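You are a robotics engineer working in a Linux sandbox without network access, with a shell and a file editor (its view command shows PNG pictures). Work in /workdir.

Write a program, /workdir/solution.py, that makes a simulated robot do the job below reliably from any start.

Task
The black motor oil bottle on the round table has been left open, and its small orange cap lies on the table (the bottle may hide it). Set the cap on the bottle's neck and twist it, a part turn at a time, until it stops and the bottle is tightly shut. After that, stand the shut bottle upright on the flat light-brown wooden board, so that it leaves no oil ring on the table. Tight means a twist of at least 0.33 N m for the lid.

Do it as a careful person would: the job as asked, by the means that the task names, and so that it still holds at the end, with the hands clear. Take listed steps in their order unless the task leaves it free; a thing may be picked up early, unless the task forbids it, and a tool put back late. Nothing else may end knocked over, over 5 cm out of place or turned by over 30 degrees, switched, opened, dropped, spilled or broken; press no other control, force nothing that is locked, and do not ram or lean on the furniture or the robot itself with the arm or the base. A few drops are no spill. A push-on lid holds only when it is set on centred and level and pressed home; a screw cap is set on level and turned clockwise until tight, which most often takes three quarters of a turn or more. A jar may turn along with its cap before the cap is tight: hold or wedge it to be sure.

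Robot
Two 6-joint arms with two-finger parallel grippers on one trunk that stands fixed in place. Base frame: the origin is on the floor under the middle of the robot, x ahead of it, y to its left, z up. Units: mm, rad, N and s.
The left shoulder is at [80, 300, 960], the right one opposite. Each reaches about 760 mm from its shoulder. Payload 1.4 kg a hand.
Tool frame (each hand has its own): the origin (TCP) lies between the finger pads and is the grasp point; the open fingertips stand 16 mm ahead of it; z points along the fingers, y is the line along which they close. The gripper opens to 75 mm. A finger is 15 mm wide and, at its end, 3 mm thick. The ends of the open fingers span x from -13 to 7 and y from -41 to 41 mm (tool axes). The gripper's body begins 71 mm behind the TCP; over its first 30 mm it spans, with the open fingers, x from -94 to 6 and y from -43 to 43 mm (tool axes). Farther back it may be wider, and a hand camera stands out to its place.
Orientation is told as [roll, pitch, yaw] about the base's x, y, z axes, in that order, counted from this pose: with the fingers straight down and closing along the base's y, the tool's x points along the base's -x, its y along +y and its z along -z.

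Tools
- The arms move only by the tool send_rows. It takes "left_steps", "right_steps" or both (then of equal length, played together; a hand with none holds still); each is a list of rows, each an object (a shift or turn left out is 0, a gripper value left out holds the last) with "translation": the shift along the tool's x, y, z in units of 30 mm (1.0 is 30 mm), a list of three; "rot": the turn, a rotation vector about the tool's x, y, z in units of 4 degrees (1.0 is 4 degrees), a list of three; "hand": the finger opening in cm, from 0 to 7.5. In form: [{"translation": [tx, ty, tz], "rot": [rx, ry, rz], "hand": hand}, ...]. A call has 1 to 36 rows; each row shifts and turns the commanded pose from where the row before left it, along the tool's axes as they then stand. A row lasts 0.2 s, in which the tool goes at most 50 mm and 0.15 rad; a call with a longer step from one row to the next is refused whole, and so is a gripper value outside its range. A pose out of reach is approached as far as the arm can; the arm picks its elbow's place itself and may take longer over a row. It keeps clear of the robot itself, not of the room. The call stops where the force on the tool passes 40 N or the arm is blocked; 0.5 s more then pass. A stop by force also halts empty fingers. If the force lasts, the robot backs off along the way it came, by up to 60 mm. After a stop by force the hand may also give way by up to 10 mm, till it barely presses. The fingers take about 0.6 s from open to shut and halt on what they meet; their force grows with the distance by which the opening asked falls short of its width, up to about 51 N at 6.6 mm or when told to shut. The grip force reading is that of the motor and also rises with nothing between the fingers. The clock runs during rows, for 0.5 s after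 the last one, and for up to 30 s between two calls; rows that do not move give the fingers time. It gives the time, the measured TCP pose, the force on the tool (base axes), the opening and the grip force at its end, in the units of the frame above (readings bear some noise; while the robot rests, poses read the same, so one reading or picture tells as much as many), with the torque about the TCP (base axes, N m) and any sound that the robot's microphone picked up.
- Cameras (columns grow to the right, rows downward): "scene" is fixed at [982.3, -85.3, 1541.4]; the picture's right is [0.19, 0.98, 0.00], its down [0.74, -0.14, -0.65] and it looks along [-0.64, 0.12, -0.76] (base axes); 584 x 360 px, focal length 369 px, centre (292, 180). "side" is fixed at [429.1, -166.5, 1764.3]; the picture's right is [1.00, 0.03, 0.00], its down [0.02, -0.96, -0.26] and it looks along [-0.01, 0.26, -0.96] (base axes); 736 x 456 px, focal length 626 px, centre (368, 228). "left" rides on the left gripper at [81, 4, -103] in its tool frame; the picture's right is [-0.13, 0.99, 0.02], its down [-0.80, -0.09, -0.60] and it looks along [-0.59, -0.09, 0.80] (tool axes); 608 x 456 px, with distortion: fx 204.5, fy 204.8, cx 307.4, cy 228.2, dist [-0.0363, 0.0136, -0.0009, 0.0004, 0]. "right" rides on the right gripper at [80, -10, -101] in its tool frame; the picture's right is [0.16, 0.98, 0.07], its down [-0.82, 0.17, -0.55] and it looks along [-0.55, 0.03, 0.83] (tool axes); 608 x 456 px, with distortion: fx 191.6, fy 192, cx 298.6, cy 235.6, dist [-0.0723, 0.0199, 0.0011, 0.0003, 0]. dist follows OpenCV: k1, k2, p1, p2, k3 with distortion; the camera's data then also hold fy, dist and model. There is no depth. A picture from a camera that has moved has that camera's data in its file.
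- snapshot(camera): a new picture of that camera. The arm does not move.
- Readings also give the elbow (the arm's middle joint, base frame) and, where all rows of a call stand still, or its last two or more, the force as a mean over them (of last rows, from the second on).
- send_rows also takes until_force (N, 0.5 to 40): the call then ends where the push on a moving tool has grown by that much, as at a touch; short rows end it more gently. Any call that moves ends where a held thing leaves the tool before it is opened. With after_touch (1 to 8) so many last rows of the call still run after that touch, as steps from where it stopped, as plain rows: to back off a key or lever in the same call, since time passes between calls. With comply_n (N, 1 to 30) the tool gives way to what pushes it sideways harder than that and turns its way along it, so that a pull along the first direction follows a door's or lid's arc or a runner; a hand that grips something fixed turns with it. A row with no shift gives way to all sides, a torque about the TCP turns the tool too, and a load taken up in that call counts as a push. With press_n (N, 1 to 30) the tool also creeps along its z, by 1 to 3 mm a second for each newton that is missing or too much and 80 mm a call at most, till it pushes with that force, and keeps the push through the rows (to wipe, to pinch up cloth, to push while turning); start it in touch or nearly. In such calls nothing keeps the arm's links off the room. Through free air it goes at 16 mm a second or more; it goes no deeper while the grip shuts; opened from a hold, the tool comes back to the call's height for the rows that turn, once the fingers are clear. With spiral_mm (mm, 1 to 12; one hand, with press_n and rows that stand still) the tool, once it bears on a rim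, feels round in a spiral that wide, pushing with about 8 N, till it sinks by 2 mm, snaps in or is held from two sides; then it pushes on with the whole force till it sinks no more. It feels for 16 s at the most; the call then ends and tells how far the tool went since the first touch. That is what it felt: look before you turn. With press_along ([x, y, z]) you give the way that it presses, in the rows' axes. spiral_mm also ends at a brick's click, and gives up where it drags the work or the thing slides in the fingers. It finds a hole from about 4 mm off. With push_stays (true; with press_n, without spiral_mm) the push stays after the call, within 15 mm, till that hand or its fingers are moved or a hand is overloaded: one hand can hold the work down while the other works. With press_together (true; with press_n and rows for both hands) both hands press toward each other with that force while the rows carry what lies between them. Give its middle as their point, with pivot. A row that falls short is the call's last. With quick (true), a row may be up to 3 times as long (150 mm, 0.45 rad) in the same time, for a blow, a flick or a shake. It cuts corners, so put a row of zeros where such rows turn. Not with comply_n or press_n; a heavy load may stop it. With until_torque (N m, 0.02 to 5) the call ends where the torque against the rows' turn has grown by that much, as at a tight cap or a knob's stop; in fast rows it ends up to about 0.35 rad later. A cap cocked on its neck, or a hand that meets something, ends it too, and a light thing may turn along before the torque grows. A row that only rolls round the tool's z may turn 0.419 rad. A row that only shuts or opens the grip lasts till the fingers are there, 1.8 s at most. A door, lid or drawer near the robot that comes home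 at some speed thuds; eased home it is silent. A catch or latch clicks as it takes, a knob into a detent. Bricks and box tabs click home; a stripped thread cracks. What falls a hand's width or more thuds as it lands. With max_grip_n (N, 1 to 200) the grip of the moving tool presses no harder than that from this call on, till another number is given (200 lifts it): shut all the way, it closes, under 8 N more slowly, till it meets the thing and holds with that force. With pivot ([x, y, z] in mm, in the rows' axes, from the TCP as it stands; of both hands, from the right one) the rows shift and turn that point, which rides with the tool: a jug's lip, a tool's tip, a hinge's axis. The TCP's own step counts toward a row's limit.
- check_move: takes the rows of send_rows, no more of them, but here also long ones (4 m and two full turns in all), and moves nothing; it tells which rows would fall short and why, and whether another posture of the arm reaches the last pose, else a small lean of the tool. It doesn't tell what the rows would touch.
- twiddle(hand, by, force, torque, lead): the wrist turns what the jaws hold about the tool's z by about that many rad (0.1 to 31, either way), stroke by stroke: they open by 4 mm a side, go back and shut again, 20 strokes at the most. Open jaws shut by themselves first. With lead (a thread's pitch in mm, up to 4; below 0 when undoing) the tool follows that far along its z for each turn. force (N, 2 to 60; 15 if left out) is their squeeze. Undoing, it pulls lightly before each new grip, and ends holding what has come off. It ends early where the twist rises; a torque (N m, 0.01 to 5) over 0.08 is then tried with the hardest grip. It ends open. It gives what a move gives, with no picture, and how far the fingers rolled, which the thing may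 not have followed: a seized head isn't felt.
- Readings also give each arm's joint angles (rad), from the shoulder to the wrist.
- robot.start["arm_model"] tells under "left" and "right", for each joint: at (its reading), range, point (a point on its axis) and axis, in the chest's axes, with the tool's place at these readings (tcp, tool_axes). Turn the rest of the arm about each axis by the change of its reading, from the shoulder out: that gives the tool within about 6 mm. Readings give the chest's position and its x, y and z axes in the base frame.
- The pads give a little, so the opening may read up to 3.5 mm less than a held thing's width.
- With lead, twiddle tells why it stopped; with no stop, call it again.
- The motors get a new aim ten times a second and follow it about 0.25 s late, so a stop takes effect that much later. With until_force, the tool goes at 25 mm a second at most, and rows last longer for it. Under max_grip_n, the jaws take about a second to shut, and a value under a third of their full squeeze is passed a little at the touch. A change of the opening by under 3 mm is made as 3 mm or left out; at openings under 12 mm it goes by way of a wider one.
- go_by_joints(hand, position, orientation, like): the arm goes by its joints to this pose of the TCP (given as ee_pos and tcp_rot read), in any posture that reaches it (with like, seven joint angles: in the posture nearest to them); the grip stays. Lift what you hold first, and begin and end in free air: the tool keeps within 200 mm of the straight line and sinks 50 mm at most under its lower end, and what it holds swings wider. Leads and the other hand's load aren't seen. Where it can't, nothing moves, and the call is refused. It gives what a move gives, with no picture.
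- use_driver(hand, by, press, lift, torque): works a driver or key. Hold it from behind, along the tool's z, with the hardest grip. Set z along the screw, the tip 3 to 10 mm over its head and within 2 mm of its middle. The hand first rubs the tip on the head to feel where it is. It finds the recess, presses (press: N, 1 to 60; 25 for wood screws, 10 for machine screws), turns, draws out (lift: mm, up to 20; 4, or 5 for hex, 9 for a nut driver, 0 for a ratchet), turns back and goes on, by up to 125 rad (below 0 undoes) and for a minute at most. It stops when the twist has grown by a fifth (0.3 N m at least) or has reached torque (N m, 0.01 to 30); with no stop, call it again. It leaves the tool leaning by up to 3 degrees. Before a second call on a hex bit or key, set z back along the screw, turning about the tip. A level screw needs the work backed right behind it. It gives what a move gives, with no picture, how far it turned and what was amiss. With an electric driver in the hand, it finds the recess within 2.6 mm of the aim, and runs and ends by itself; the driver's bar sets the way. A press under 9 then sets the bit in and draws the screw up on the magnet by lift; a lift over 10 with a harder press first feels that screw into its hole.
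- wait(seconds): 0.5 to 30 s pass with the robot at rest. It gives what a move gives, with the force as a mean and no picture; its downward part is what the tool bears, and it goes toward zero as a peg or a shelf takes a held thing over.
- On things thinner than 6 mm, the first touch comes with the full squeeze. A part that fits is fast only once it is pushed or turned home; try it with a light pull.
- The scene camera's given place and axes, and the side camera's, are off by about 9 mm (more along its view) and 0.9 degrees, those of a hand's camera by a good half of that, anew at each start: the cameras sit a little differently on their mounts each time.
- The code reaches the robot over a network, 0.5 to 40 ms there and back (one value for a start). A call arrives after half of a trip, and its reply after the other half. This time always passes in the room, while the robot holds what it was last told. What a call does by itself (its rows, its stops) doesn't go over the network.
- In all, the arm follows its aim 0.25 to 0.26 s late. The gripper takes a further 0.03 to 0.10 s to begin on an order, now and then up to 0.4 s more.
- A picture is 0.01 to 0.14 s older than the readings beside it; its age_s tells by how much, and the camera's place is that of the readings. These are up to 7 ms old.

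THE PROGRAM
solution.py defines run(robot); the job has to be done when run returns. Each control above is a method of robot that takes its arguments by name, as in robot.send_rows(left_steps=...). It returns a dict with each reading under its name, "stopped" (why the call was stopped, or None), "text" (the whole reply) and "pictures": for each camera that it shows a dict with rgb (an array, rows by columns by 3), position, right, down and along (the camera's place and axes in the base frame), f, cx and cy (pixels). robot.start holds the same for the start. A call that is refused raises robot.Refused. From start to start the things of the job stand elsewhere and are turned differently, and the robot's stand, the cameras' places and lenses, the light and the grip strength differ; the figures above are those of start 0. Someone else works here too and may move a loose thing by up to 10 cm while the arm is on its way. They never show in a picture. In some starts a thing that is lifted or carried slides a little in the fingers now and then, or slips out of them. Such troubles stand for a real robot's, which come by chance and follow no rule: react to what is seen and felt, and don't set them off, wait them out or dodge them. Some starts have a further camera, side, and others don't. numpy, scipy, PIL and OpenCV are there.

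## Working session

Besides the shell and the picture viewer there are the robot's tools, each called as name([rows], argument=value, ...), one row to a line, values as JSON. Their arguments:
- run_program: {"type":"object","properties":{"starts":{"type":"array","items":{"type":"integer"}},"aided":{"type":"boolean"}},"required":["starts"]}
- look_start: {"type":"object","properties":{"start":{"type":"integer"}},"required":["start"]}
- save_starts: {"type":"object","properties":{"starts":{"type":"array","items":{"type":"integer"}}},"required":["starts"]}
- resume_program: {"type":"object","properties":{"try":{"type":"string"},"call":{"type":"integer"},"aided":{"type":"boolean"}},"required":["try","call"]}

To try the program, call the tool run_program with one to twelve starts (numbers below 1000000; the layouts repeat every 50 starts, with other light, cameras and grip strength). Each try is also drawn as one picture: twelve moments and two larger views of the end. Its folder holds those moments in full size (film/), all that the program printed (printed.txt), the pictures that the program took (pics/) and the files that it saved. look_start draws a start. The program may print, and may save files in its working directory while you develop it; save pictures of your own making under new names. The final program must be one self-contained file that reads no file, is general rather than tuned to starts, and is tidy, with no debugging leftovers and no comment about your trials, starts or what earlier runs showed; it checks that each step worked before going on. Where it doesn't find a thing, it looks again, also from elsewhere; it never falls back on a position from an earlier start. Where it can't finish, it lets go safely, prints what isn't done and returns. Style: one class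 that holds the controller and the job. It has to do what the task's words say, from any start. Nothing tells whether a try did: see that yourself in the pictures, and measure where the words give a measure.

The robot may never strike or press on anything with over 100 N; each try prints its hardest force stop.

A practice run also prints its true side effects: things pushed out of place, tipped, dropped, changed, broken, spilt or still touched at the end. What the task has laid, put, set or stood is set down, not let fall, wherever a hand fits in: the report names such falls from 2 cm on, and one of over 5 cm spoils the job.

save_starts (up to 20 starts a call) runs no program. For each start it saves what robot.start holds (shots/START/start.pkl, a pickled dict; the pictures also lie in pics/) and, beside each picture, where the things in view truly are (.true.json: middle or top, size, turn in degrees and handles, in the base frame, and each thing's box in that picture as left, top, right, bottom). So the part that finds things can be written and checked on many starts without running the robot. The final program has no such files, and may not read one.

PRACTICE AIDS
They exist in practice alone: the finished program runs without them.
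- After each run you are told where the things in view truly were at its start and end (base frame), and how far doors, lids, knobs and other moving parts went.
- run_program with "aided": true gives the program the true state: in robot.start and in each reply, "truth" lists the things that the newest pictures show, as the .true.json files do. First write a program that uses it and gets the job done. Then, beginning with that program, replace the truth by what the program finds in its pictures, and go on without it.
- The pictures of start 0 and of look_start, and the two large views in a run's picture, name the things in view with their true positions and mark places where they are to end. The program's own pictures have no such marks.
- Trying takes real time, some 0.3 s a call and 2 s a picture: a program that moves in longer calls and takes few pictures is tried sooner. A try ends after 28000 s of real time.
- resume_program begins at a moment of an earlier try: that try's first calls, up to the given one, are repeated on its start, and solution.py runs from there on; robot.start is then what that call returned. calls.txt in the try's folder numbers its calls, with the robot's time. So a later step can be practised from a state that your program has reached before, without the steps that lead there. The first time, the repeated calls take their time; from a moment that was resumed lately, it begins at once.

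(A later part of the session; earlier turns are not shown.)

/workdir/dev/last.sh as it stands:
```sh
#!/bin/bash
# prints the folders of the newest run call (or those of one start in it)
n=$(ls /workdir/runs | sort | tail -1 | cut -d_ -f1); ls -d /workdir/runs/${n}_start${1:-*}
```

run_program(starts=[18], aided=true)

```text
start 18: the program ran to its end; ended at 152 s after 72 calls; force stops 0; side effects: table oil is still touched; table oil/cap is still touched; picture: runs/017_start18/film.png
truly, at the start (base frame, mm): motor oil bottle middle [462.0, 120.0, 844.0], turned -163.0 degrees; teak step middle [575.0, -7.0, 745.0], turned 52.0 degrees; rag bundle middle [624.0, 401.0, 816.0]; lid middle [576.0, 166.0, 743.0], turned -60.0 degrees; trash bag roll middle [660.0, 309.0, 811.0], turned -78.0 degrees; rag box middle [645.0, 357.0, 798.0], turned -78.0 degrees; red caulk gun rod middle [706.0, 132.0, 762.0], slid to -0.0 (shut 0.0, open 160.0)
truly, at the end (base frame, mm): motor oil bottle middle [450.0, 69.0, 844.0], turned -150.0 degrees; teak step middle [575.0, -7.0, 745.0], turned 52.0 degrees; lid middle [447.0, 71.0, 990.0], turned -57.0 degrees; red caulk gun rod middle [706.0, 128.0, 762.0], slid to 0.2 (shut 0.0, open 160.0); trash bag roll middle [660.0, 309.0, 811.0], turned -78.0 degrees; chuck key middle [748.0, -11.0, 740.0], turned 162.0 degrees; red caulk gun trigger middle [763.0, 25.0, 762.0], turned to -0.0 degrees (shut 0.0, open 24.0); rag box middle [645.0, 357.0, 798.0], turned -78.0 degrees; red caulk gun middle [845.0, 17.0, 762.0], turned -25.0 degrees; rag bundle middle [624.0, 401.0, 816.0]; service leaflet middle [794.0, -110.0, 733.0], its own corners [[708.0, -23.0, 733.0], [683.0, -161.0, 733.0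], [879.0, -197.0, 733.0], [905.0, -59.0, 732.0]], 100% lying open
truly, parts that move: red caulk gun rod slides from 0 (shut) to 160 (open) mm: -0 at the start, -0 to 0.2 on the way, 0.2 at the end; red caulk gun trigger turns from 0 (shut) to 24 (open) degrees: -0 at the start, -0 to -0 on the way, -0 at the end
```

```bash
cd /workdir; cat $(dev/last.sh)/out.txt | cut -c1-200 | sed -n '/seat_cap/,$p' | head -70
```

```text
#28 t=63 seat_cap
 29 drive l [ 459   75 1008] d[-1.6  1.1 -3.5] Mz=0.04,0.01 mouth[-0.9  2.  26.6]ax[ 0.4 -0.8] cap@[447  72 992]y-116t2 e[12  0  1]
 30 follow le bottle 0.86 bottle@[448  71 844]y-150t1 e[12  0  1]-0 
 30 follow le cap 0.74 cap@[447  72 992]y-116t2 e[11  1  1] mouth[-1.1  0.6 25.3]ax[-0.2 -2.8]
 31 drive l [ 455   75 1003] d[ 0.3  1.2 -0.4] Mz=-0.12,-0.02 mouth[ 0.8  1.2 24.6]ax[ 0.1 -0.4] cap@[447  72 991]y-57t1 e[12  3  1]
 32 follow le bottle 0.70 bottle@[448  71 844]y-150t1 e[12  1  1]-0 
 32 follow le cap 0.75 cap@[447  72 991]y-57t1 e[12  3  2] mouth[-1.4 -0.1 24.7]ax[-0.2 -0.8]
 33 drive l [452  74 988] d[-0.3  0.4 -2.1] Mz=-0.03,0.02 mouth[-3.1  0.8  7.9]ax[-6.  -0.7] cap@[445  72 974]y-57t7 e[11  2  2]
 34 follow le bottle 0.67 bottle@[448  71 844]y-150t1 e[12 -1  4]-0 
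 34 follow le cap 0.80 cap@[445  72 974]y-57t7 e[11  2  2] mouth[-0.2 -1.5  4.9]ax[-5.2 -2.9]
 35 drive l [448  74 975] d[ 0.8 -0.9  2.2] Mz=0.01,0.01 mouth[-2.7 -1.3 -3.8]ax[-6.2  0.1] cap@[443  71 965]y-58t8 e[11  2  2]
 36 drive l [456  78 970] d[-1.9 -2.4  6.5] Mz=0.05,0.07 mouth[ 3.1 -0.9 -4.4]ax[-6.2  0.8] cap@[447  71 965]y-58t9 e[12  4  1]
 37 drive l [457  76 961] d[ 0.5 -1.4 15.9] Mz=0.0,0.0 mouth[ 3.2 -2.7 -3.9]ax[-1.7  1.7] cap@[449  70 966]y-58t6 e[13  4  1]
 38 follow le bottle 0.64 bottle@[449  70 844]y-150t0 e[13  0  3]-1 
 38 follow le cap 0.78 cap@[449  70 966]y-58t6 e[12  4  1] mouth[ 1.3 -2.2 -2.9]ax[-1.6  1.3]
 39 drive l [ 455   77 1002] d[-2.   1.1  5.6] Mz=-0.04,-0.08 mouth[-0.9  1.2 27.7]ax[-0.5  0.1] cap@[445  74 996]y-58t4 e[12  3  2]
 40 drive l [451  75 990] d[-0.6  0.3 -2.5] Mz=-0.01,-0.04 mouth[-3.5  0.8  7.5]ax[-5.9 -0.9] cap@[444  72 975]y-57t8 e[10  2  2]
 41 follow le bottle 0.69 bottle@[449  70 844]y-150t0 e[13  0  4]-0 
 41 follow le cap 0.82 cap@[444  72 975]y-57t8 e[11  3  2] mouth[-2.3  2.1  6.8]ax[-5.8 -0.8]
 42 drive l [451  73 974] d[0.7 1.3 1.6] Mz=-0.03,-0.08 mouth[-1.7  0.8 -4.4]ax[-6.  -0.3] cap@[445  71 965]y-58t8 e[11  3  1]
 43 drive l [459  78 969] d[-3.  -1.4  5.7] Mz=0.07,-0.12 mouth[ 2.6  0.3 -5.2]ax[-6.   0.2] cap@[448  70 964]y-58t8 e[12  5  1]
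 44 drive l [458  77 961] d[ 0.  -0.4 12.4] Mz=-0.01,-0.05 mouth[ 2.7 -0.9 -7.5]ax[-1.1  1. ] cap@[450  70 962]y-58t5 e[12  5  1]
 45 follow le bottle 0.57 bottle@[450  69 844]y-150t0 e[13  1  3]-0 
 45 follow le cap 0.81 cap@[450  70 962]y-58t5 e[12  4  1] mouth[ 1.4 -1.9 -6.8]ax[-1.1  0.9]
 46 drive l [ 456   77 1002] d[-1.6 -0.   0.5] Mz=-0.07,-0.04 mouth[-1.2 -0.  22.4]ax[-0.3 -0.6] cap@[446  73 990]y-57t4 e[12  3  2]
 47 drive l [448  73 990] d[ 0.   0.4 -0.8] Mz=-0.06,-0.03 mouth[-5.9  0.5  9.2]ax[-5.8 -0.4] cap@[442  71 977]y-57t8 e[11  2  2]
 48 follow le bottle 0.68 bottle@[449  70 844]y-150t0 e[14  0  4]+0 
 48 follow le cap 0.83 cap@[442  71 977]y-57t8 e[11  3  2] mouth[-4.7  1.9  8.9]ax[-5.7 -0.2]
 49 drive l [448  72 974] d[-0.3  1.   2.3] Mz=-0.04,0.03 mouth[-5.7  0.9 -3.6]ax[-6.2  0. ] cap@[442  69 965]y-57t9 e[11  3  1]
 50 drive l [456  76 969] d[-2.8 -0.4  6.5] Mz=0.06,0.02 mouth[ 0.3  1.  -4.3]ax[-6.1  0.6] cap@[446  70 965]y-58t9 e[12  5  1]
 51 drive l [456  76 960] d[ 1.7 -0.4 13.5] Mz=-0.01,-0.02 mouth[ 1.9 -0.8 -6.4]ax[-1.2  1.6] cap@[450  70 963]y-57t6 e[12  4  1]
 52 follow le bottle 0.58 bottle@[450  69 844]y-150t0 e[13  1  3]-0 
 52 follow le cap 0.79 cap@[450  70 963]y-57t6 e[12  4  1] mouth[ 1.2 -1.9 -5.9]ax[-1.2  1.5]
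 53 drive l [ 455   77 1002] d[-0.8  1.8  1.6] Mz=0.0,-0.05 mouth[ 0.3  0.7 23.6]ax[-0.1 -0.3] cap@[446  73 992]y-57t4 e[12  4  2]
 54 drive l [449  77 990] d[ 0.   0.4 -1.2] Mz=-0.01,-0.04 mouth[-2.9  3.   8.9]ax[-5.6 -0.5] cap@[443  74 976]y-57t8 e[11  3  3]
 55 follow le bottle 0.65 bottle@[449  70 844]y-150t0 e[14 -1  3]+0 
 55 follow le cap 0.81 cap@[443  74 976]y-57t8 e[11  3  2] mouth[-2.   4.4  8.5]ax[-5.5 -0.4]
 56 drive l [450  75 974] d[0.4 0.7 2.1] Mz=-0.06,-0.03 mouth[-2.3  2.7 -3.9]ax[-6.1  0.3] cap@[444  72 964]y-57t9 e[11  3  2]
 57 drive l [458  80 969] d[-2.5 -2.3  6. ] Mz=0.03,-0.01 mouth[ 2.6  1.5 -5. ]ax[-5.9  0.9] cap@[447  71 964]y-58t9 e[13  5  1]
 58 drive l [458  77 960] d[ 0.2 -0.9 12.9] Mz=-0.02,-0.01 mouth[ 2.6 -0.3 -7. ]ax[-0.9  1.3] cap@[449  70 962]y-57t6 e[13  5  1]
 59 follow le bottle 0.57 bottle@[450  69 844]y-150t0 e[13  1  3]+0 
 59 follow le cap 0.79 cap@[449  70 962]y-57t6 e[12  4  1] mouth[ 1.6 -1.6 -6.7]ax[-0.9  1.2]
 60 drive l [ 455   77 1002] d[-1.3  0.   1.9] Mz=-0.05,-0.07 mouth[-1.  -0.7 23.8]ax[ 0.  -0.1] cap@[446  72 992]y-57t4 e[11  4  2]
 61 drive l [451  73 990] d[-0.2  0.2 -1.3] Mz=-0.04,-0.01 mouth[-3.1 -2.1  8.7]ax[-5.9 -0.5] cap@[445  70 977]y-57t8 e[11  2  2]
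 62 follow le bottle 0.66 bottle@[449  70 844]y-150t1 e[14  0  4]+0 
 62 follow le cap 0.79 cap@[445  70 977]y-57t8 e[11  3  2] mouth[-1.9 -1.1  8.5]ax[-5.8 -0.3]
 63 drive l [452  71 974] d[0.8 0.1 2.5] Mz=-0.03,0.03 mouth[-2.3 -2.6 -3.4]ax[-5.9  0.1] cap@[446  68 965]y-57t9 e[11  3  2]
 64 drive l [460  76 969] d[-3.5 -3.5  7.9] Mz=0.06,0.1 mouth[ 1.2 -3.9 -3.1]ax[-6.2  0.8] cap@[448  66 966]y-58t9 e[13  5  1]
 65 drive l [ 454   77 1002] d[-0.9  0.2 -1.3] Mz=0.03,-0.03 mouth[-0.8  0.4 20.8]ax[ 0.2 -0.1] cap@[445  70 989]y-57t4 e[12  6  2]
 66 drive l [453  75 990] d[ 0.   0.7 -1.6] Mz=0.01,0.03 mouth[0.3 0.8 8.4]ax[-6.  -0.5] cap@[446  72 976]y-57t8 e[11  3  2]
 67 follow le bottle 0.68 bottle@[449  70 844]y-150t0 e[14 -1  4]+0 
 67 follow le cap 0.82 cap@[446  72 976]y-57t8 e[11  3  3] mouth[0.  1.3 8.7]ax[-5.8 -0.4]
 68 drive l [454  74 974] d[0.1 0.5 5.6] Mz=-0.06,0.01 mouth[ 0.4  0.5 -0.3]ax[-6.3  0.3] cap@[447  71 968]y-57t9 e[11  3  2]
 69 drive l [462  78 969] d[-5.2 -3.2  6.3] Mz=0.07,-0.04 mouth[ 2.7 -0.2 -4.7]ax[-5.6  0.4] cap@[449  69 964]y-58t9 e[12  5  1]
 70 drive l [459  75 960] d[-0.8 -0.3 13.2] Mz=-0.01,-0.03 mouth[ 2.2 -0.9 -6.7]ax[-0.6  0.7] cap@[450  69 962]y-58t5 e[12  5  1]
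 71 follow le bottle 0.60 bottle@[450  69 844]y-150t0 e[14  1  3]+0 
 71 follow le cap 0.80 cap@[450  69 962]y-58t5 e[12  4  2] mouth[ 1.6 -2.1 -6.6]ax[-0.7  0.5]
 72 drive l [ 455   77 1002] d[-0.5 -1.1  0.1] Mz=-0.03,-0.01 mouth[-0.9 -1.7 22. ]ax[-0.  -0.5] cap@[447  71 990]y-57t4 e[11  3  2]
CRASH Traceback (most recent call last):
  File "solution.py", line 1073, in run
    try: J.work()
         ~~~~~~^^
  File "solution.py", line 1014, in work
    self.twist_cap(self.seat_cap())
                   ~~~~~~~~~~~~~^^
  File "solution.py", line 1054, in g
    r = f(J, *a, **k)
  File "solution.py", line 964, in seat_cap
    raise Trouble("the cap does not go on the neck")
RuntimeError: the cap does not go on the neck
```

```bash
cd /workdir; wc -l src/*.py; cat src/a_geom.py src/b_shapes.py
```

```text
  188 src/a_geom.py
  207 src/b_shapes.py
  234 src/c_see.py
  104 src/d_move.py
  286 src/e_job.py
 1019 total
import itertools

import cv2
import numpy as np
from scipy import ndimage
from scipy.linalg import block_diag
from scipy.spatial import ConvexHull
from scipy.spatial.transform import Rotation

UP = np.array([0.0, 0.0, 1.0])
FINGERS_DOWN = np.diag([-1.0, 1.0, -1.0, 1.0])
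DEG = np.pi / 180


def frame(shift=(0, 0, 0), turn=(0, 0, 0)):
    """The 4x4 pose with this origin and rotation vector."""
    pose = np.eye(4)
    pose[:3, :3] = cv2.Rodrigues(np.array(turn, float))[0]
    pose[:3, 3] = shift
    return pose


def rotvec(pose):
    return Rotation.from_matrix(pose[:3, :3]).as_rotvec()


def apply(pose, points):
    return np.asarray(points) @ pose[:3, :3].T + pose[:3, 3]


def level(angle):
    """The horizontal unit vector at this angle from the base's x."""
    return np.array([np.cos(angle), np.sin(angle), 0.0])


def wrap(angle, period=2 * np.pi):
    return (angle + period / 2) % period - period / 2


def tool_pose(point, heading, tilt):
    """Fingers closing horizontally, and tilted up from straight down toward the heading."""
    return frame(point, heading * UP) @ frame(turn=(0, -tilt, 0)) @ FINGERS_DOWN


def heading_of(direction):
    return np.arctan2(direction[1], direction[0])


def apart(one, other):
    """How far apart two poses are, in mm; a degree counts as 4 mm."""
    change = np.linalg.inv(one) @ other
    return max(np.linalg.norm(change[:3, 3]), 4 * np.linalg.norm(rotvec(change)) / DEG)


def eased(steps):
    """Shares of a way, up to 1, that start and end gently and never grow by more than 1 / steps."""
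    share = np.linspace(0, 1, int(1.5 * steps) + 4)[1:]
    return share * share * (3 - 2 * share)


def line(start, end, step):
    """Poses on the straight way from start to end."""
    shift, spin = end[:3, 3] - start[:3, 3], rotvec(np.linalg.inv(start) @ end)
    return [frame(shift * share) @ start @ frame(turn=spin * share) for share in eased(apart(start, end) / step)]


def arm_model(model, chest):
    """The six moving joints of an arm, with the lengths that its inverse kinematics need."""
    moving = [0, 1, 3, 4, 5, 6]
    at, limits, axis = (np.array(model[key], float)[moving] for key in ("at", "range", "axis"))
    point = np.array(model["point"])[moving] + chest
    axis /= np.linalg.norm(axis, axis=1, keepdims=True)
    tool = frame(np.array(model["tcp"]) + chest, rotvec(np.array(model["tool_axes"]).T))
    wrist = point[4] + axis[4] * ((point[5] - point[4]) @ axis[4])
    fore = point[3] - point[2]
    return dict(at=at, limits=limits, axis=axis, point=point, tool=tool,
                wrist=apply(np.linalg.inv(tool), wrist),
                lengths=[np.linalg.norm(v) for v in (point[2] - point[1], fore, wrist - point[3])],
                crank=at[1] + at[2] - np.arctan2(np.hypot(*fore[:2]), fore[2]),
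                signs=np.sign([axis[0, 2], axis[4] @ tool[:3, 0], axis[5] @ tool[:3, 2]]))


def forward(arm, angles):
    """The tool's pose at these joint angles, and the Jacobian of its shift and turn."""
    pose, points, axes = np.eye(4), [], []
    for point, axis, change in zip(arm["point"], arm["axis"], angles - arm["at"]):
        points.append(apply(pose, point))
        axes.append(pose[:3, :3] @ axis)
        joint = frame(turn=axis * change)
        joint[:3, 3] = point - joint[:3, :3] @ point
        pose = pose @ joint
    pose = pose @ arm["tool"]
    return pose, np.vstack([np.cross(axes, pose[:3, 3] - points).T, np.transpose(axes)])


def inverse(arm, pose, margin=0.0):
    """Elbow-up joint angles for a tool pose, or None if it is not that far inside the arm's range."""
    upper, fore, hand = arm["lengths"]
    base, shoulder = arm["point"][:2]
    wrist = apply(pose, arm["wrist"])
    swing = np.arctan2(wrist[1] - base[1], wrist[0] - base[0])
    out, across, fingers = level(swing), level(swing + np.pi / 2), pose[:3, 2]
    pitch = np.pi - np.arctan2(fingers @ out, -fingers[2])
    reach = (wrist - base) @ out - np.hypot(*(shoulder - base)[:2]) - hand * np.sin(pitch)
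    rise = wrist[2] - shoulder[2] - hand * np.cos(pitch)
    cosine = (reach ** 2 + rise ** 2 - upper ** 2 - fore ** 2) / (2 * upper * fore)
    if abs(cosine) > np.cos(0.1 + 2.5 * margin):
        return None
    bend = np.arccos(cosine)
    lift = np.arctan2(reach, rise) - np.arctan2(fore * np.sin(bend), upper + fore * cosine)
    elbow = bend + arm["crank"]
    hinge = out * np.cos(pitch) - UP * np.sin(pitch)
    roll = np.arctan2(-pose[:3, 1] @ hinge, pose[:3, 0] @ hinge)
    swing, side, roll = arm["signs"] * [swing, -np.arcsin(np.clip(fingers @ across, -1, 1)), roll]
    angles = np.array([swing, lift, elbow, pitch - lift - elbow, np.pi / 2 + side, roll])
    inside = (angles > arm["limits"][:, 0] + margin) & (angles < arm["limits"][:, 1] - margin)
    return angles if inside.all() else None


def section(length, width, radius, z, pieces=6):
    """The corners of a horizontal rectangle with rounded corners."""
    arc = np.linspace(0, np.pi / 2, pieces + 1)
    corner = np.c_[length / 2 + radius * (np.cos(arc) - 1), width / 2 + radius * (np.sin(arc) - 1), arc * 0 + z]
    return np.vstack([corner * (sx, sy, 1) for sx in (1, -1) for sy in (1, -1)])


def circle(radius, z, pieces=8):
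    return section(2 * radius, 2 * radius, radius, z, pieces)


def solid(*corners, spacing=4.0, cuts=()):
    """A convex solid: its face planes, and points along its edges with the two faces that meet there.

    Edges at the heights in cuts are left out: there the real thing goes on.
    """
    hull = ConvexHull(np.unique(np.vstack(corners).round(6), axis=0))
    planes, face_of = np.unique(hull.equations.round(4), axis=0, return_inverse=True)
    points, spans, faces = [], [], []
    for one, (triangle, others) in enumerate(zip(hull.simplices, hull.neighbors)):
        for k, other in enumerate(others):
            if one < other and hull.equations[one, :3] @ hull.equations[other, :3] < 0.9999:
                a, b = hull.points[np.delete(triangle, k)]
                if a[2] == b[2] and a[2] in cuts:
                    continue
                count = max(1, round(np.linalg.norm(b - a) / spacing))
                points += [a + (b - a) * (i + 0.5) / count for i in range(count)]
                spans += [(b - a) / count] * count
                faces += [face_of.ravel()[[one, other]]] * count
    return dict(planes=planes, points=np.array(points), spans=np.array(spans), faces=np.array(faces))


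def rim(body, eye):
    """Points of a solid's outline as seen from eye, each with its stretch of edge, running one way round."""
    facing = (body["planes"] @ np.append(eye, 1) > 0)[body["faces"]]
    on = facing[:, 0] != facing[:, 1]
    points, spans = body["points"][on], body["spans"][on]
    outward = body["planes"][body["faces"][on], :3].sum(axis=1)
    return points, spans * np.sign(np.sum(np.cross(spans, points - eye) * outward, axis=1))[:, None]


def hides(body, eye, points, grow=0.0):
    """Which points the solid, grown by so much, hides from eye."""
    normals, offsets = body["planes"][:, :3], body["planes"][:, 3] - grow
    slope = (points - eye) @ normals.T
    crossing = -(normals @ eye + offsets) / np.where(slope == 0, 1e-9, slope)
    enter = np.where(slope < 0, crossing, 0).max(axis=1, initial=0)
    return enter < np.where(slope >= 0, crossing, 1).min(axis=1, initial=1)


def gap(body, points):
    """How far each point lies outside the solid (too little near its corners)."""
    return (points @ body["planes"][:, :3].T + body["planes"][:, 3]).max(axis=1)


def project(lens, points):
    """Pixels of points given in the camera's axes; those outside the lens's field land far off the picture."""
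    (fx, fy, cx, cy), (k1, k2, p1, p2, k3) = lens
    depth = np.maximum(points[..., 2], 1.0)
    x, y = points[..., 0] / depth, points[..., 1] / depth
    r2 = np.minimum(x * x + y * y, 5.0)
    gain = 1 + r2 * (k1 + r2 * (k2 + r2 * k3))
    return np.stack([fx * (x * gain + 2 * p1 * x * y + p2 * (r2 + 2 * x * x)) + cx - 0.5,
                     fy * (y * gain + 2 * p2 * x * y + p1 * (r2 + 2 * y * y)) + cy - 0.5], axis=-1)


def sample(image, pixels):
    """The image's values at a two-dimensional array of pixels."""
    return cv2.remap(image, pixels.astype(np.float32), None, cv2.INTER_LINEAR, borderMode=cv2.BORDER_REPLICATE)


def ramp(value, zero, one):
    return np.clip((value - zero) / (one - zero), 0, 1)


def likeness(rgb, colour):
    """How well each pixel fits a named colour, from 0 to 1."""
    red, green, blue = np.moveaxis(rgb, -1, 0)
    warmth, redness = (red - blue) / (red + blue + 20), (red - green) / (red + green + 20)
    if colour == "black":
        return ramp(np.maximum(np.maximum(red, green), blue), 110, 60)
    if colour == "grey":
        return ramp(green, 150, 110) * ramp(np.maximum(np.abs(warmth), 1.5 * np.abs(redness)), 0.38, 0.24)
    if colour == "tan":
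        return ramp(warmth, 0.03, 0.1) * ramp(redness, 0.24, 0.17) * ramp(green, 200, 160)
    return ramp(warmth, 0.2, 0.35) * ramp(redness, 0.1, 0.18) * ramp(redness, 0.6, 0.45)


def edge_maps(rgb, colour):
    """For each outward direction, how near each pixel is to an outline of something of that colour."""
    smooth = cv2.GaussianBlur(rgb, (0, 0), 1.0)
    dx, dy = (cv2.Sobel(smooth, -1, *order, scale=1 / 8) for order in ((1, 0), (0, 1)))
    xx, xy, yy = (np.einsum("ijk,ijk->ij", a, b) for a, b in ((dx, dx), (dx, dy), (dy, dy)))
    fits, maps = likeness(smooth, colour), []
    for angle in np.arange(DIRECTIONS) * 2 * np.pi / DIRECTIONS:
        c, s = np.float32(level(angle)[:2])
        across = np.abs(c * c * xx + 2 * c * s * xy + s * s * yy)
        strength = ramp(np.sqrt(across) - 1.5 * np.sqrt(np.abs(xx + yy - across)), 1.0, 4.5)
        inside = np.roll(fits, (round(3 * s), round(3 * c)), axis=(0, 1))
        edge = (63 * strength * inside).astype(np.uint8)
        maps.append(sum(cv2.dilate(edge, np.ones((size, size))) for size in (1, 3, 7, 13)))
    return np.array(maps)


def moved(points, twists):
    """The points after each of several small motions (shift, then rotation vector)."""
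    return points + twists[:, None, :3] + np.cross(twists[:, None, 3:], points)


def in_picture(view, points):
    """The pixels of points given in the camera's axes, and which of them lie in the picture."""
    pixels, size = project(view["lens"], points), np.array(view["rgb"].shape[1::-1])
    inside = np.clip(pixels, 4, size - 5)
    return inside, (inside == pixels).all(axis=-1) & (points[..., 2] > 10)


def support(view, colour, points, ends):
    """For stretches of outline in the camera's axes: their lengths, and how much the picture speaks for each."""
    if colour not in view["maps"]:
        view["maps"][colour] = edge_maps(view["rgb"], colour)
    pixels, shown = in_picture(view, points)
    dx, dy = np.moveaxis(project(view["lens"], ends) - pixels, -1, 0)
    column, row = np.moveaxis(pixels.round().astype(int), -1, 0)
    direction = np.round(np.arctan2(-dx, dy) * DIRECTIONS / (2 * np.pi)).astype(int) % DIRECTIONS
    length = np.minimum(np.hypot(dx, dy), 6)
    return length, length * shown * (view["maps"][colour][direction, row, column] / 252 - 0.4)


def best_twist(view, seen, pieces, doubt):
    """The likely small motion that best lays the thing's outline on the picture, by shrinking random search."""
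    root, best, random = np.linalg.cholesky(doubt), np.zeros((1, 6)), np.random.default_rng(0)
    for scale, count, keep in ((1.4, 1500, 80), (0.6, 1000, 50), (0.35, 600, 25), (0.2, 400, 10), (0.08, 200, 1)):
        tries = np.vstack([best, random.normal(random.choice(best, count), scale)])
        total, good = sum(np.sum(support(view, colour, *(apply(seen, moved(p[::1 + len(p) // 30], tries @ root.T))
                                                                   for p in (points, points + spans))), axis=2)
                          for points, spans, colour in pieces)
        best = tries[np.argsort(0.003 * np.sum(tries ** 2, axis=1) - good / (total + 1))[:keep]]
    return root @ best[0]


def edges(view, seen, pieces, reach):
    """For outline points in plain view: their normal motion per twist, the way to the nearest edge, their length."""
    found = [np.zeros((0, 8))]
    for points, spans, colour in pieces:
        pixels, shown = in_picture(view, apply(seen, points))
        if not shown.any():
            continue
        points, spans, pixels = points[shown], spans[shown], pixels[shown]
        along = project(view["lens"], apply(seen, points + spans)) - pixels
        length = np.linalg.norm(along, axis=1) + 1e-6
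        along /= length[:, None]
        normal, steps = along[:, ::-1] * (1, -1), np.arange(-reach - 2.5, reach + 1.6, 0.5)
        profile = np.mean([sample(view["rgb"], (pixels + k * along)[:, None] + normal[:, None] * steps[:, None])
                           for k in (-1, 0, 1)], axis=0)
        rise = profile[:, 6:] - profile[:, 2:-4]
        rise = rise @ np.array([0.6, 0.8, 0.3]) if colour == "black" else np.linalg.norm(rise, axis=2)
        before, middle, after, steps = rise[:, :-2], rise[:, 1:-1], rise[:, 2:], steps[5:-3]
        merit = np.minimum(middle, 60) * likeness(profile[:, 1:-7], colour) * (middle > before) * (middle >= after)
        pick = np.arange(len(points)), np.argmax(merit * np.exp(-(steps / reach) ** 2), axis=1)
        miss = steps[pick[1]] + 0.25 * ((before - after) / np.minimum(before + after - 2 * middle, -1e-6))[pick]
        motion = (project(view["lens"], apply(seen, moved(points, np.eye(6) * 1e-4))) - pixels) / 1e-4
        found.append(np.c_[np.sum(motion * normal, axis=2).T, np.where(merit[pick] > 7, miss, 1e3), length])
    found = np.vstack(found)
    return found[:, :6], found[:, 6], np.minimum(found[:, 7], 6)


def slope(pose_of, state):
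    """How a pose shifts and turns, in its own axes, with each entry of the state."""
    back = np.linalg.inv(pose_of(state))
    change = np.array([back @ pose_of(state + step) for step in np.eye(len(state)) * 1e-5])
    return (change[:, [0, 1, 2, 2, 0, 1], [3, 3, 3, 1, 2, 0]] / 1e-5).T


def spread(*sigmas):
    """The covariance of three shifts (mm) and three turns (degrees)."""
    return np.diag(np.square(np.multiply(sigmas, [1, 1, 1, DEG, DEG, DEG])))


def bottle_section(scale, z):
    return section(102.4 * scale, 58.9 * scale, 15.1 * scale, z, 4)


def block(length, width, height):
    return solid(section(length, width, 0, 0), section(length, width, 0, height), spacing=6)


def finger(side, opening, levels, cuts=()):
    """The part of a finger between levels of (z, least x, thickness)."""
    return solid([(x, side * (opening / 2 + y), z) for z, low, thick in levels for x in (low, 5.5) for y in (0, thick)],
                 spacing=2, cuts=cuts)


def hand_parts(opening, with_camera):
    """The fingers, palm, wrist and camera of a hand, in its tool frame."""
    half = opening / 2 + 25
    boxes = [((-94, 6), (-half, half), (-55, -78)), ((-94, 6), (-43, 43), (-78, -100)), ((-80, -8), (-36, 36), (-100, -215))]
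    boxes += [((70, 100), (-18, 18), (-98, -125))] * with_camera
    return ([finger(side, opening, [(15, -6, 2.5), (4, -16, 4), (-55, -58, 25)]) for side in (1, -1)]
            + [solid(list(itertools.product(*box)), spacing=100) for box in boxes])


def arm_balls(arm, angles, opening):
    """Balls (x, y, z, radius) that roughly fill a hand and its forearm."""
    fingers = [(-1, 1, 9, 7), (-10, 2, -15, 12)] + [(x, 12, -66, 16) for x in (-7, -31, -56, -81)]
    balls = np.array([(x, side * (opening / 2 + y), z, radius) for x, y, z, radius in fingers for side in (1, -1)]
                     + [(x, y, -85, 19) for x in (-12, -44, -76) for y in (-27, 27)]
                     + [(-44, 0, z, 36) for z in (-125, -155, -185)] + [(40, 0, -115, 12), (86, 0, -110, 21)])
    balls[:, :3] = apply(forward(arm, angles)[0], balls[:, :3])
    out, (upper, fore, _) = level(angles[0] * arm["signs"][0]), arm["lengths"]
    lift, slant = angles[1], angles[1] + angles[2] - arm["crank"]
    elbow = arm["point"][1] + upper * (out * np.sin(lift) + UP * np.cos(lift))
    forearm = elbow + np.outer(np.linspace(0, fore, 7), out * np.sin(slant) + UP * np.cos(slant))
    return np.vstack([balls, np.c_[forearm, np.full(7, 38)]])


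def between(balls, others):
    """The least gap between two sets of balls."""
    return np.min(np.linalg.norm(balls[:, None, :3] - others[:, :3], axis=2) - balls[:, 3:] - others[:, 3])


def off(balls, name, pose):
    """The least gap between the balls and a thing at this pose."""
    points = apply(np.linalg.inv(pose), balls[:, :3])
    return min(np.min(gap(part, points) - balls[:, 3]) for part, _ in SHAPES[name])


DIRECTIONS = 16
BOTTLE_HEIGHT, CAP_HEIGHT, CAP_RADIUS, BOARD_HEIGHT, TABLE_RADIUS = 223.0, 22.4, 17.65, 25.0, 394.0
SHAPES = {
    "table": [(solid(circle(TABLE_RADIUS, 0, 24), circle(TABLE_RADIUS, -17.5, 24), spacing=12), "orange")],
    "bottle": [(solid(*map(bottle_section, (0.926, 1, 1, 0.314), (0, 4.6, 146, 195)), spacing=5), "black"),
               (solid(bottle_section(0.287, 202), bottle_section(0.287, BOTTLE_HEIGHT), spacing=2, cuts=[202]), "black"),
               (solid(circle(18.3, 199.1), circle(18.3, 199.5), spacing=2), "orange")],
    "cap": [(solid(circle(CAP_RADIUS, 0), circle(CAP_RADIUS, CAP_HEIGHT), spacing=2), "orange")],
    "board": [(block(220, 120, BOARD_HEIGHT), "tan")],
    "fingers": [(finger(side, 75, levels, cuts=(-10, -42)), "grey") for side in (1, -1) for levels in
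                ([(14.3, -5.6, 2.5), (4, -15.7, 4.4), (-10, -25.4, 6.9)], [(-10, -25.4, 6.3), (-42, -46.3, 19.7)])],
}
TRUST = {"table": 10, "bottle": 150, "cap": 100, "board": 40, "fingers": 60}
SEARCH = {"table": (10, 1, 5), "bottle": (8, 12, 5), "cap": (3, 1, 3), "board": (8, 18, 3)}
FOUND = {"table": spread(20, 20, 12, 0.05, 0.05, 0.05), "bottle": spread(12, 12, 0.3, 0.1, 0.1, 10),
         "cap": spread(4, 4, 0.3, 0.1, 0.1, 0.1), "board": spread(8, 8, 0.3, 0.1, 0.1, 5)}
GROUND = np.moveaxis(np.mgrid[320:850:5, -300:480:5, 0:1], 0, -1)[:, :, 0]

STIFFNESS = np.array([80, 80, 80, 10, 10, 10]) * 1e3  # N mm / rad
FRICTION = np.array([3, 9, 7, 6, 6, 4]) * 1e-3  # rad by which each moving joint trails its aim
OPEN, CAP_OPENING, CAP_SQUEEZE = 75, 54, 22
FLAT, STEEP = 80 * DEG, 65 * DEG  # tilts of a hand on the bottle; only the flat one leaves the neck free
TIGHT = 0.33


Trouble = RuntimeError
TRUNK_FRONT, TRUNK_TOP, CLUTTER_HEIGHT = 170, 855, 170
STROKE, LEAN = 60 * DEG, 6 * DEG


def lookout(hand, number):
    """Poses above everything on the table, from which a hand's camera overlooks it."""
    x, y, heading, tilt = {"left": [(350, 290, -15, 25), (440, 180, -20, 22), (520, 220, -60, 30), (470, 40, 0, 30)],
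                           "right": [(350, -290, 25, 25), (420, -200, 40, 22), (500, -160, 80, 30), (380, -200, 20, 30)]}[hand][number]
    return tool_pose((x, y, 1025), heading * DEG, tilt * DEG)


def bottle_grip(bottle, tilt, back=0.0):
    """The tool's pose that holds the bottle's flat sides from its -x end, or is that far back on its way there."""
    return bottle @ tool_pose((-6 - back, 0, 130 + 0.25 * back), 0, tilt - 0.1 * DEG * back)


def cap_grip(cap, tilt):
    """The tool's pose that holds the cap from its -x side."""
    return cap @ tool_pose((-4, 0, 21), 0, tilt)


def on_neck(bottle, turn, height, shift=(0, 0), lean=0.0):
    """The cap's pose this high over the bottle's mouth, with its +x side raised by the lean."""
    return bottle @ frame((*shift, BOTTLE_HEIGHT + height), (0, -lean, 0)) @ frame(turn=turn * UP)
```

```bash
cd /workdir; cat src/c_see.py
```

```text
class Job:
    """Finds the things by their outlines, drives the soft arms, and caps and moves the bottle."""

    def __init__(self, robot):
        self.robot, self.now = robot, robot.start
        self.arms = {hand: arm_model(robot.start["arm_model"][hand], np.array(robot.start["chest position"]))
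                     for hand in ("left", "right")}
        for hand, arm in self.arms.items():
            arm.update(aim=arm["at"], goal=arm["at"], sense=np.zeros(6), load=0.0)
        self.weight, self.tight, self.placed, self.stood = 4.3, False, False, []
        # One Kalman filter holds six numbers for each camera's error, each arm's joint offsets and each thing's pose.
        priors = {"scene": spread(7, 7, 12, 0.7, 0.7, 0.7), "side": spread(7, 7, 12, 0.7, 0.7, 0.7)}
        for hand in self.arms:
            priors[hand] = np.diag(np.square(np.array([0.7, 0.9, 0.9, 2.0, 1.5, 2.8]) * DEG))
            priors[hand + " mount"] = spread(4.5, 4.5, 4.5, 0.4, 0.4, 0.4)
        priors.update({name: np.eye(6) for name in ("play", *SHAPES)})
        self.slots = {name: slice(6 * k, 6 * k + 6) for k, name in enumerate(priors)}
        self.state, self.doubt = np.zeros(6 * len(priors)), block_diag(*priors.values())
        self.anchors, self.fitted, self.bare = {}, {"camera": None}, np.zeros(GROUND.shape[:2])
        self.forget("fingers", spread(0.1, 0.1, 0.1, 0.01, 0.01, 0.01))

    # What is believed

    def angles(self, hand):
        """The joint readings, refined by the tool's finer position reading."""
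        angles = np.delete(self.now[hand + "_joint angles"], 2)
        pose, jacobian = forward(self.arms[hand], angles)
        return angles + np.linalg.pinv(jacobian[:3]) @ (self.now[hand + "_ee_pos"] - pose[:3, 3])

    def pose(self, name, state=None, view=None):
        """Where a tool or a thing truly is: now, or when the view was taken."""
        state = self.state if state is None else state
        if name == "floor":
            return np.eye(4)
        if name == "top":
            return frame(UP * self.pose("table", state)[2, 3])
        own = state[self.slots[name]]
        if name in self.arms:
            tool = forward(self.arms[name], own + (view["angles"][name] if view else self.angles(name)))[0]
            return tool @ frame(*np.split(state[self.slots["play"]], 2)) if (view or self.fitted)["camera"] == name else tool
        parent, base = (view["camera"], np.eye(4)) if name == "fingers" else self.anchors[name]
        return self.pose(parent, state, view) @ base @ frame(own[:3], own[3:])

    def eye(self, view, state=None):
        """The true pose of the view's camera."""
        state = self.state if state is None else state
        name, play = view["camera"], state[self.slots["play"]]
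        if name not in self.arms:
            return view["given"] @ frame(*np.split(state[self.slots[name]] + play / 4, 2))
        mount = frame(*np.split(state[self.slots[name + " mount"]], 2))
        return self.pose(name, state, view) @ view["given"] @ mount

    def forget(self, name, doubt):
        slot = self.slots[name]
        self.state[slot], self.doubt[slot], self.doubt[:, slot] = 0, 0, 0
        self.doubt[slot, slot] = doubt

    def suppose(self, name, parent, pose, doubt):
        """Believes from now on that the thing is about here, and goes with that parent."""
        self.anchors[name] = parent, np.linalg.inv(self.pose(parent)) @ pose
        self.forget(name, doubt)

    def attach(self, name, parent, doubt, turn=0.0):
        """Lets the thing go with another parent, keeping what is known; its own axes are turned about its z."""
        def relative(state):
            return np.linalg.inv(self.pose(parent, state)) @ self.pose(name, state) @ frame(turn=turn * UP)

        change = np.eye(len(self.state))
        change[self.slots[name]] = slope(relative, self.state)
        self.anchors[name] = parent, relative(self.state)
        self.state[self.slots[name]], self.doubt = 0, change @ self.doubt @ change.T
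        self.loosen(name, doubt)

    def parent(self, name):
        return self.anchors[name][0] if name in self.anchors else None

    def loosen(self, name, doubt):
        self.doubt[self.slots[name], self.slots[name]] += doubt

    @property
    def belief(self):
        return self.state.copy(), self.doubt.copy(), dict(self.anchors)

    @belief.setter
    def belief(self, kept):
        self.state, self.doubt, self.anchors = (part.copy() for part in kept)

    # Seeing

    def view(self, camera, picture=None):
        """A picture, newly taken unless given, with its camera's data and the arms' readings."""
        picture = picture or self.robot.snapshot(camera=camera)["pictures"][camera]
        given = frame(picture["position"], rotvec(np.array([picture[key] for key in ("right", "down", "along")]).T))
        angles = {hand: self.angles(hand) for hand in self.arms}
        if camera in self.arms:
            given = np.linalg.inv(forward(self.arms[camera], angles[camera])[0]) @ given
        lens = (picture["f"], picture.get("fy", picture["f"]), picture["cx"], picture["cy"]), picture.get("dist", [0] * 5)
        return dict(camera=camera, rgb=np.float32(picture["rgb"]), lens=lens, given=given, angles=angles, maps={},
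                    hands={hand: hand_parts(self.now[hand + "_gripper_width"], hand != camera) for hand in self.arms})

    def uncovered(self, view, name, points, dark=False):
        """Which points of a thing no hand or other thing covers; a dark outline is also lost in front of a hand."""
        covers = [(hand, part, 3, 2 if dark else 1) for hand, parts in view["hands"].items() for part in parts
                  if hand != view["camera"] or name != "fingers" and (name, self.parent(name)) != ("cap", hand)]
        covers += [(other, part, 1, 1) for other in ("bottle", "cap", "board") if other != name and other in self.anchors
                   for part, _ in SHAPES[other]]
        eye, shown = self.eye(view)[:3, 3], np.ones(len(points), bool)
        for owner, part, grow, beyond in covers:
            back = np.linalg.inv(self.pose(owner, view=view))
            shown &= ~hides(part, apply(back, eye), apply(back, eye + (points - eye) * beyond), grow)
        return shown

    def outline(self, view, name, state):
        """The thing's pose in the camera's axes, and the stretches of each part's outline that should show."""
        pose = self.pose(name, state, view)
        seen, pieces = np.linalg.inv(self.eye(view, state)) @ pose, []
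        eye = np.linalg.inv(seen)[:3, 3]
        for part, colour in SHAPES[name]:
            points, spans = rim(part, eye)
            shown = self.uncovered(view, name, apply(pose, points), colour == "black")
            for other, other_colour in SHAPES[name]:
                if other is not part and other_colour != "orange":
                    shown &= ~hides(other, eye, eye + (points - eye) * (3 if colour == other_colour else 1), 0.3)
            pieces.append((points[shown], spans[shown], colour))
        return seen, pieces

    def fit(self, view, name, least=0.5):
        """Lays the thing's outline on the picture and learns from it. Gives the share that fits; None if hidden."""
        def seen(state):
            return np.linalg.inv(self.eye(view, state)) @ self.pose(name, state, view)

        if view is not self.fitted:
            self.forget("play", spread(0.8, 0.8, 0.8, 0.25, 0.25, 0.25))
            self.fitted = view
        change = slope(seen, self.state)
        doubt = change @ self.doubt @ change.T
        gain = self.doubt @ change.T @ np.linalg.inv(doubt)
        twist = best_twist(view, *self.outline(view, name, self.state), doubt)
        for reach in (5, 4, 3, 2, 2):
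            motion, miss, length = edges(view, *self.outline(view, name, self.state + gain @ twist), reach)
            if length.sum() < 25:
                return None
            aim = miss + motion @ twist
            for _ in range(3):
                weight = length / (1 + ((aim - motion @ twist) / (0.45 * reach)) ** 2) ** 2 * (miss < 1e3)
                weight *= 1 / (1 + length.sum() / TRUST[name])
                known = motion.T @ (weight[:, None] * motion)
                twist = np.linalg.solve(np.linalg.inv(doubt) + known, motion.T @ (weight * aim))
        surprise = twist @ np.linalg.solve(doubt, twist)
        share = length @ ramp(np.abs(aim - motion @ twist), 1.5, 0.5) / length.sum() - 0.01 * max(surprise - 15, 0)
        if share >= least:
            self.state = self.state + gain @ twist
            self.doubt = self.doubt - gain @ (doubt - np.linalg.inv(np.linalg.inv(doubt) + known)) @ gain.T
        return share

    def sightings(self, name, views, count=3):
        """The likeliest poses of a thing, from a grid over all the room it may have, voted on by all the views."""
        step, turns, slack = SEARCH[name]
        x, y = np.mgrid[340:1000 if name == "table" else 800:step, -300:480:step]
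        places = np.c_[x.ravel(), y.ravel(), np.full(x.size, self.pose("top")[2, 3])]
        allowed = np.linalg.norm(places - self.pose("table")[:3, 3], axis=1) < TABLE_RADIUS
        votes = np.zeros((turns, *x.shape))
        for view in views:
            eye, scores = self.eye(view), np.zeros((turns, x.size))
            tiles = (np.floor(places[:, :2] / 90) @ (100, 1)) * np.where(allowed, 1, np.nan)
            for turn, tile in itertools.product(range(turns), np.unique(tiles[allowed])):
                here = places[tiles == tile]
                seen = np.linalg.inv(eye) @ frame(here.mean(axis=0), UP * np.pi * turn / turns)
                shifts = ((here - here.mean(axis=0)) @ eye[:3, :3])[:, None]
                part, colour = SHAPES[name][0]
                points, spans = (values[::2] for values in rim(part, np.linalg.inv(seen)[:3, 3]))
                total, good = np.sum(support(view, colour, apply(seen, points) + shifts, apply(seen, points + spans) + shifts), axis=2)
                scores[turn, tiles == tile] = good / (total + 1)
            scores = (scores * (self.uncovered(view, name, places + 10 * UP) if name == "cap" else 1)).reshape(votes.shape)
            votes += scores + ndimage.maximum_filter(scores, (1, slack, slack))
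        votes[:, ~allowed.reshape(x.shape)] = -np.inf
        poses = []
        for _ in range(count):
            turn, i, j = np.unravel_index(votes.argmax(), votes.shape)
            poses.append(frame((x[i, j], y[i, j], places[0, 2]), UP * np.pi * turn / turns))
            alike = np.abs(wrap(np.arange(turns) - turn, turns)) < 3
            votes[alike[:, None, None] & (np.hypot(x - x[i, j], y - y[i, j]) < 30)] = -np.inf
        return poses

    def find(self, name, views):
        """Looks for a thing anywhere in these views, and tells whether at least two of them agree on it."""
        before, results = self.belief, []
        parent = "floor" if name == "table" else "top"
        for pose in self.sightings(name, views):
            self.belief = before
            self.suppose(name, parent, pose, FOUND[name])
            shares = [share for view in views if (share := self.fit(view, name)) is not None]
            results.append((sum(share - 0.4 for share in shares), shares, self.belief))
        _, shares, best = max(results, key=lambda result: result[0])
        self.dbg = [(round(r[0], 2), np.round(r[1], 2).tolist()) for r in results] #DBG
        found = sum(share > 0.55 for share in shares) >= 2
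        self.belief = best if found else before
        return found

    def carve(self, view):
        """Notes the places where this view shows bare table."""
        ground = apply(self.pose("top"), GROUND)
        pixels, shown = in_picture(view, apply(np.linalg.inv(self.eye(view)), ground))
        shown &= self.uncovered(view, "cap", ground.reshape(-1, 3)).reshape(shown.shape)
        self.bare += likeness(sample(view["rgb"], pixels), "orange") * shown

    def cameras(self):
        return [camera for camera in ("left", "right", "side", "scene") if camera in self.robot.start["pictures"]]

    def follow(self, view, name, doubt):
        """Fits a thing where it is believed to be or, if that is clearly better, within this doubt of there."""
        before = self.belief
        share, after = self.fit(view, name) or 0, self.belief
        if share < 0.9:
            self.belief = before
            self.loosen(name, doubt)
            shifted = self.fit(view, name) or 0
            if shifted > max(share + 0.07, 0.6):
                return shifted
            self.belief = after
        return share

    def check(self, camera, name):
        """Looks whether a free thing still stands where it did, and finds it anew if not."""
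        view = self.view(camera)
        if self.follow(view, name, spread(12, 12, 0.3, 0.1, 0.1, 8)) < 0.6:
            if not self.find(name, [view] + [self.view(other) for other in self.cameras() if other != camera]):
                raise Trouble(f"the {name} is no longer in sight")
        for other in ("bottle", "board", "cap", "table"):
            if other != name and self.parent(other) in ("top", "floor"):
                self.fit(view, other, least=0.65)
        self.carve(view)
```

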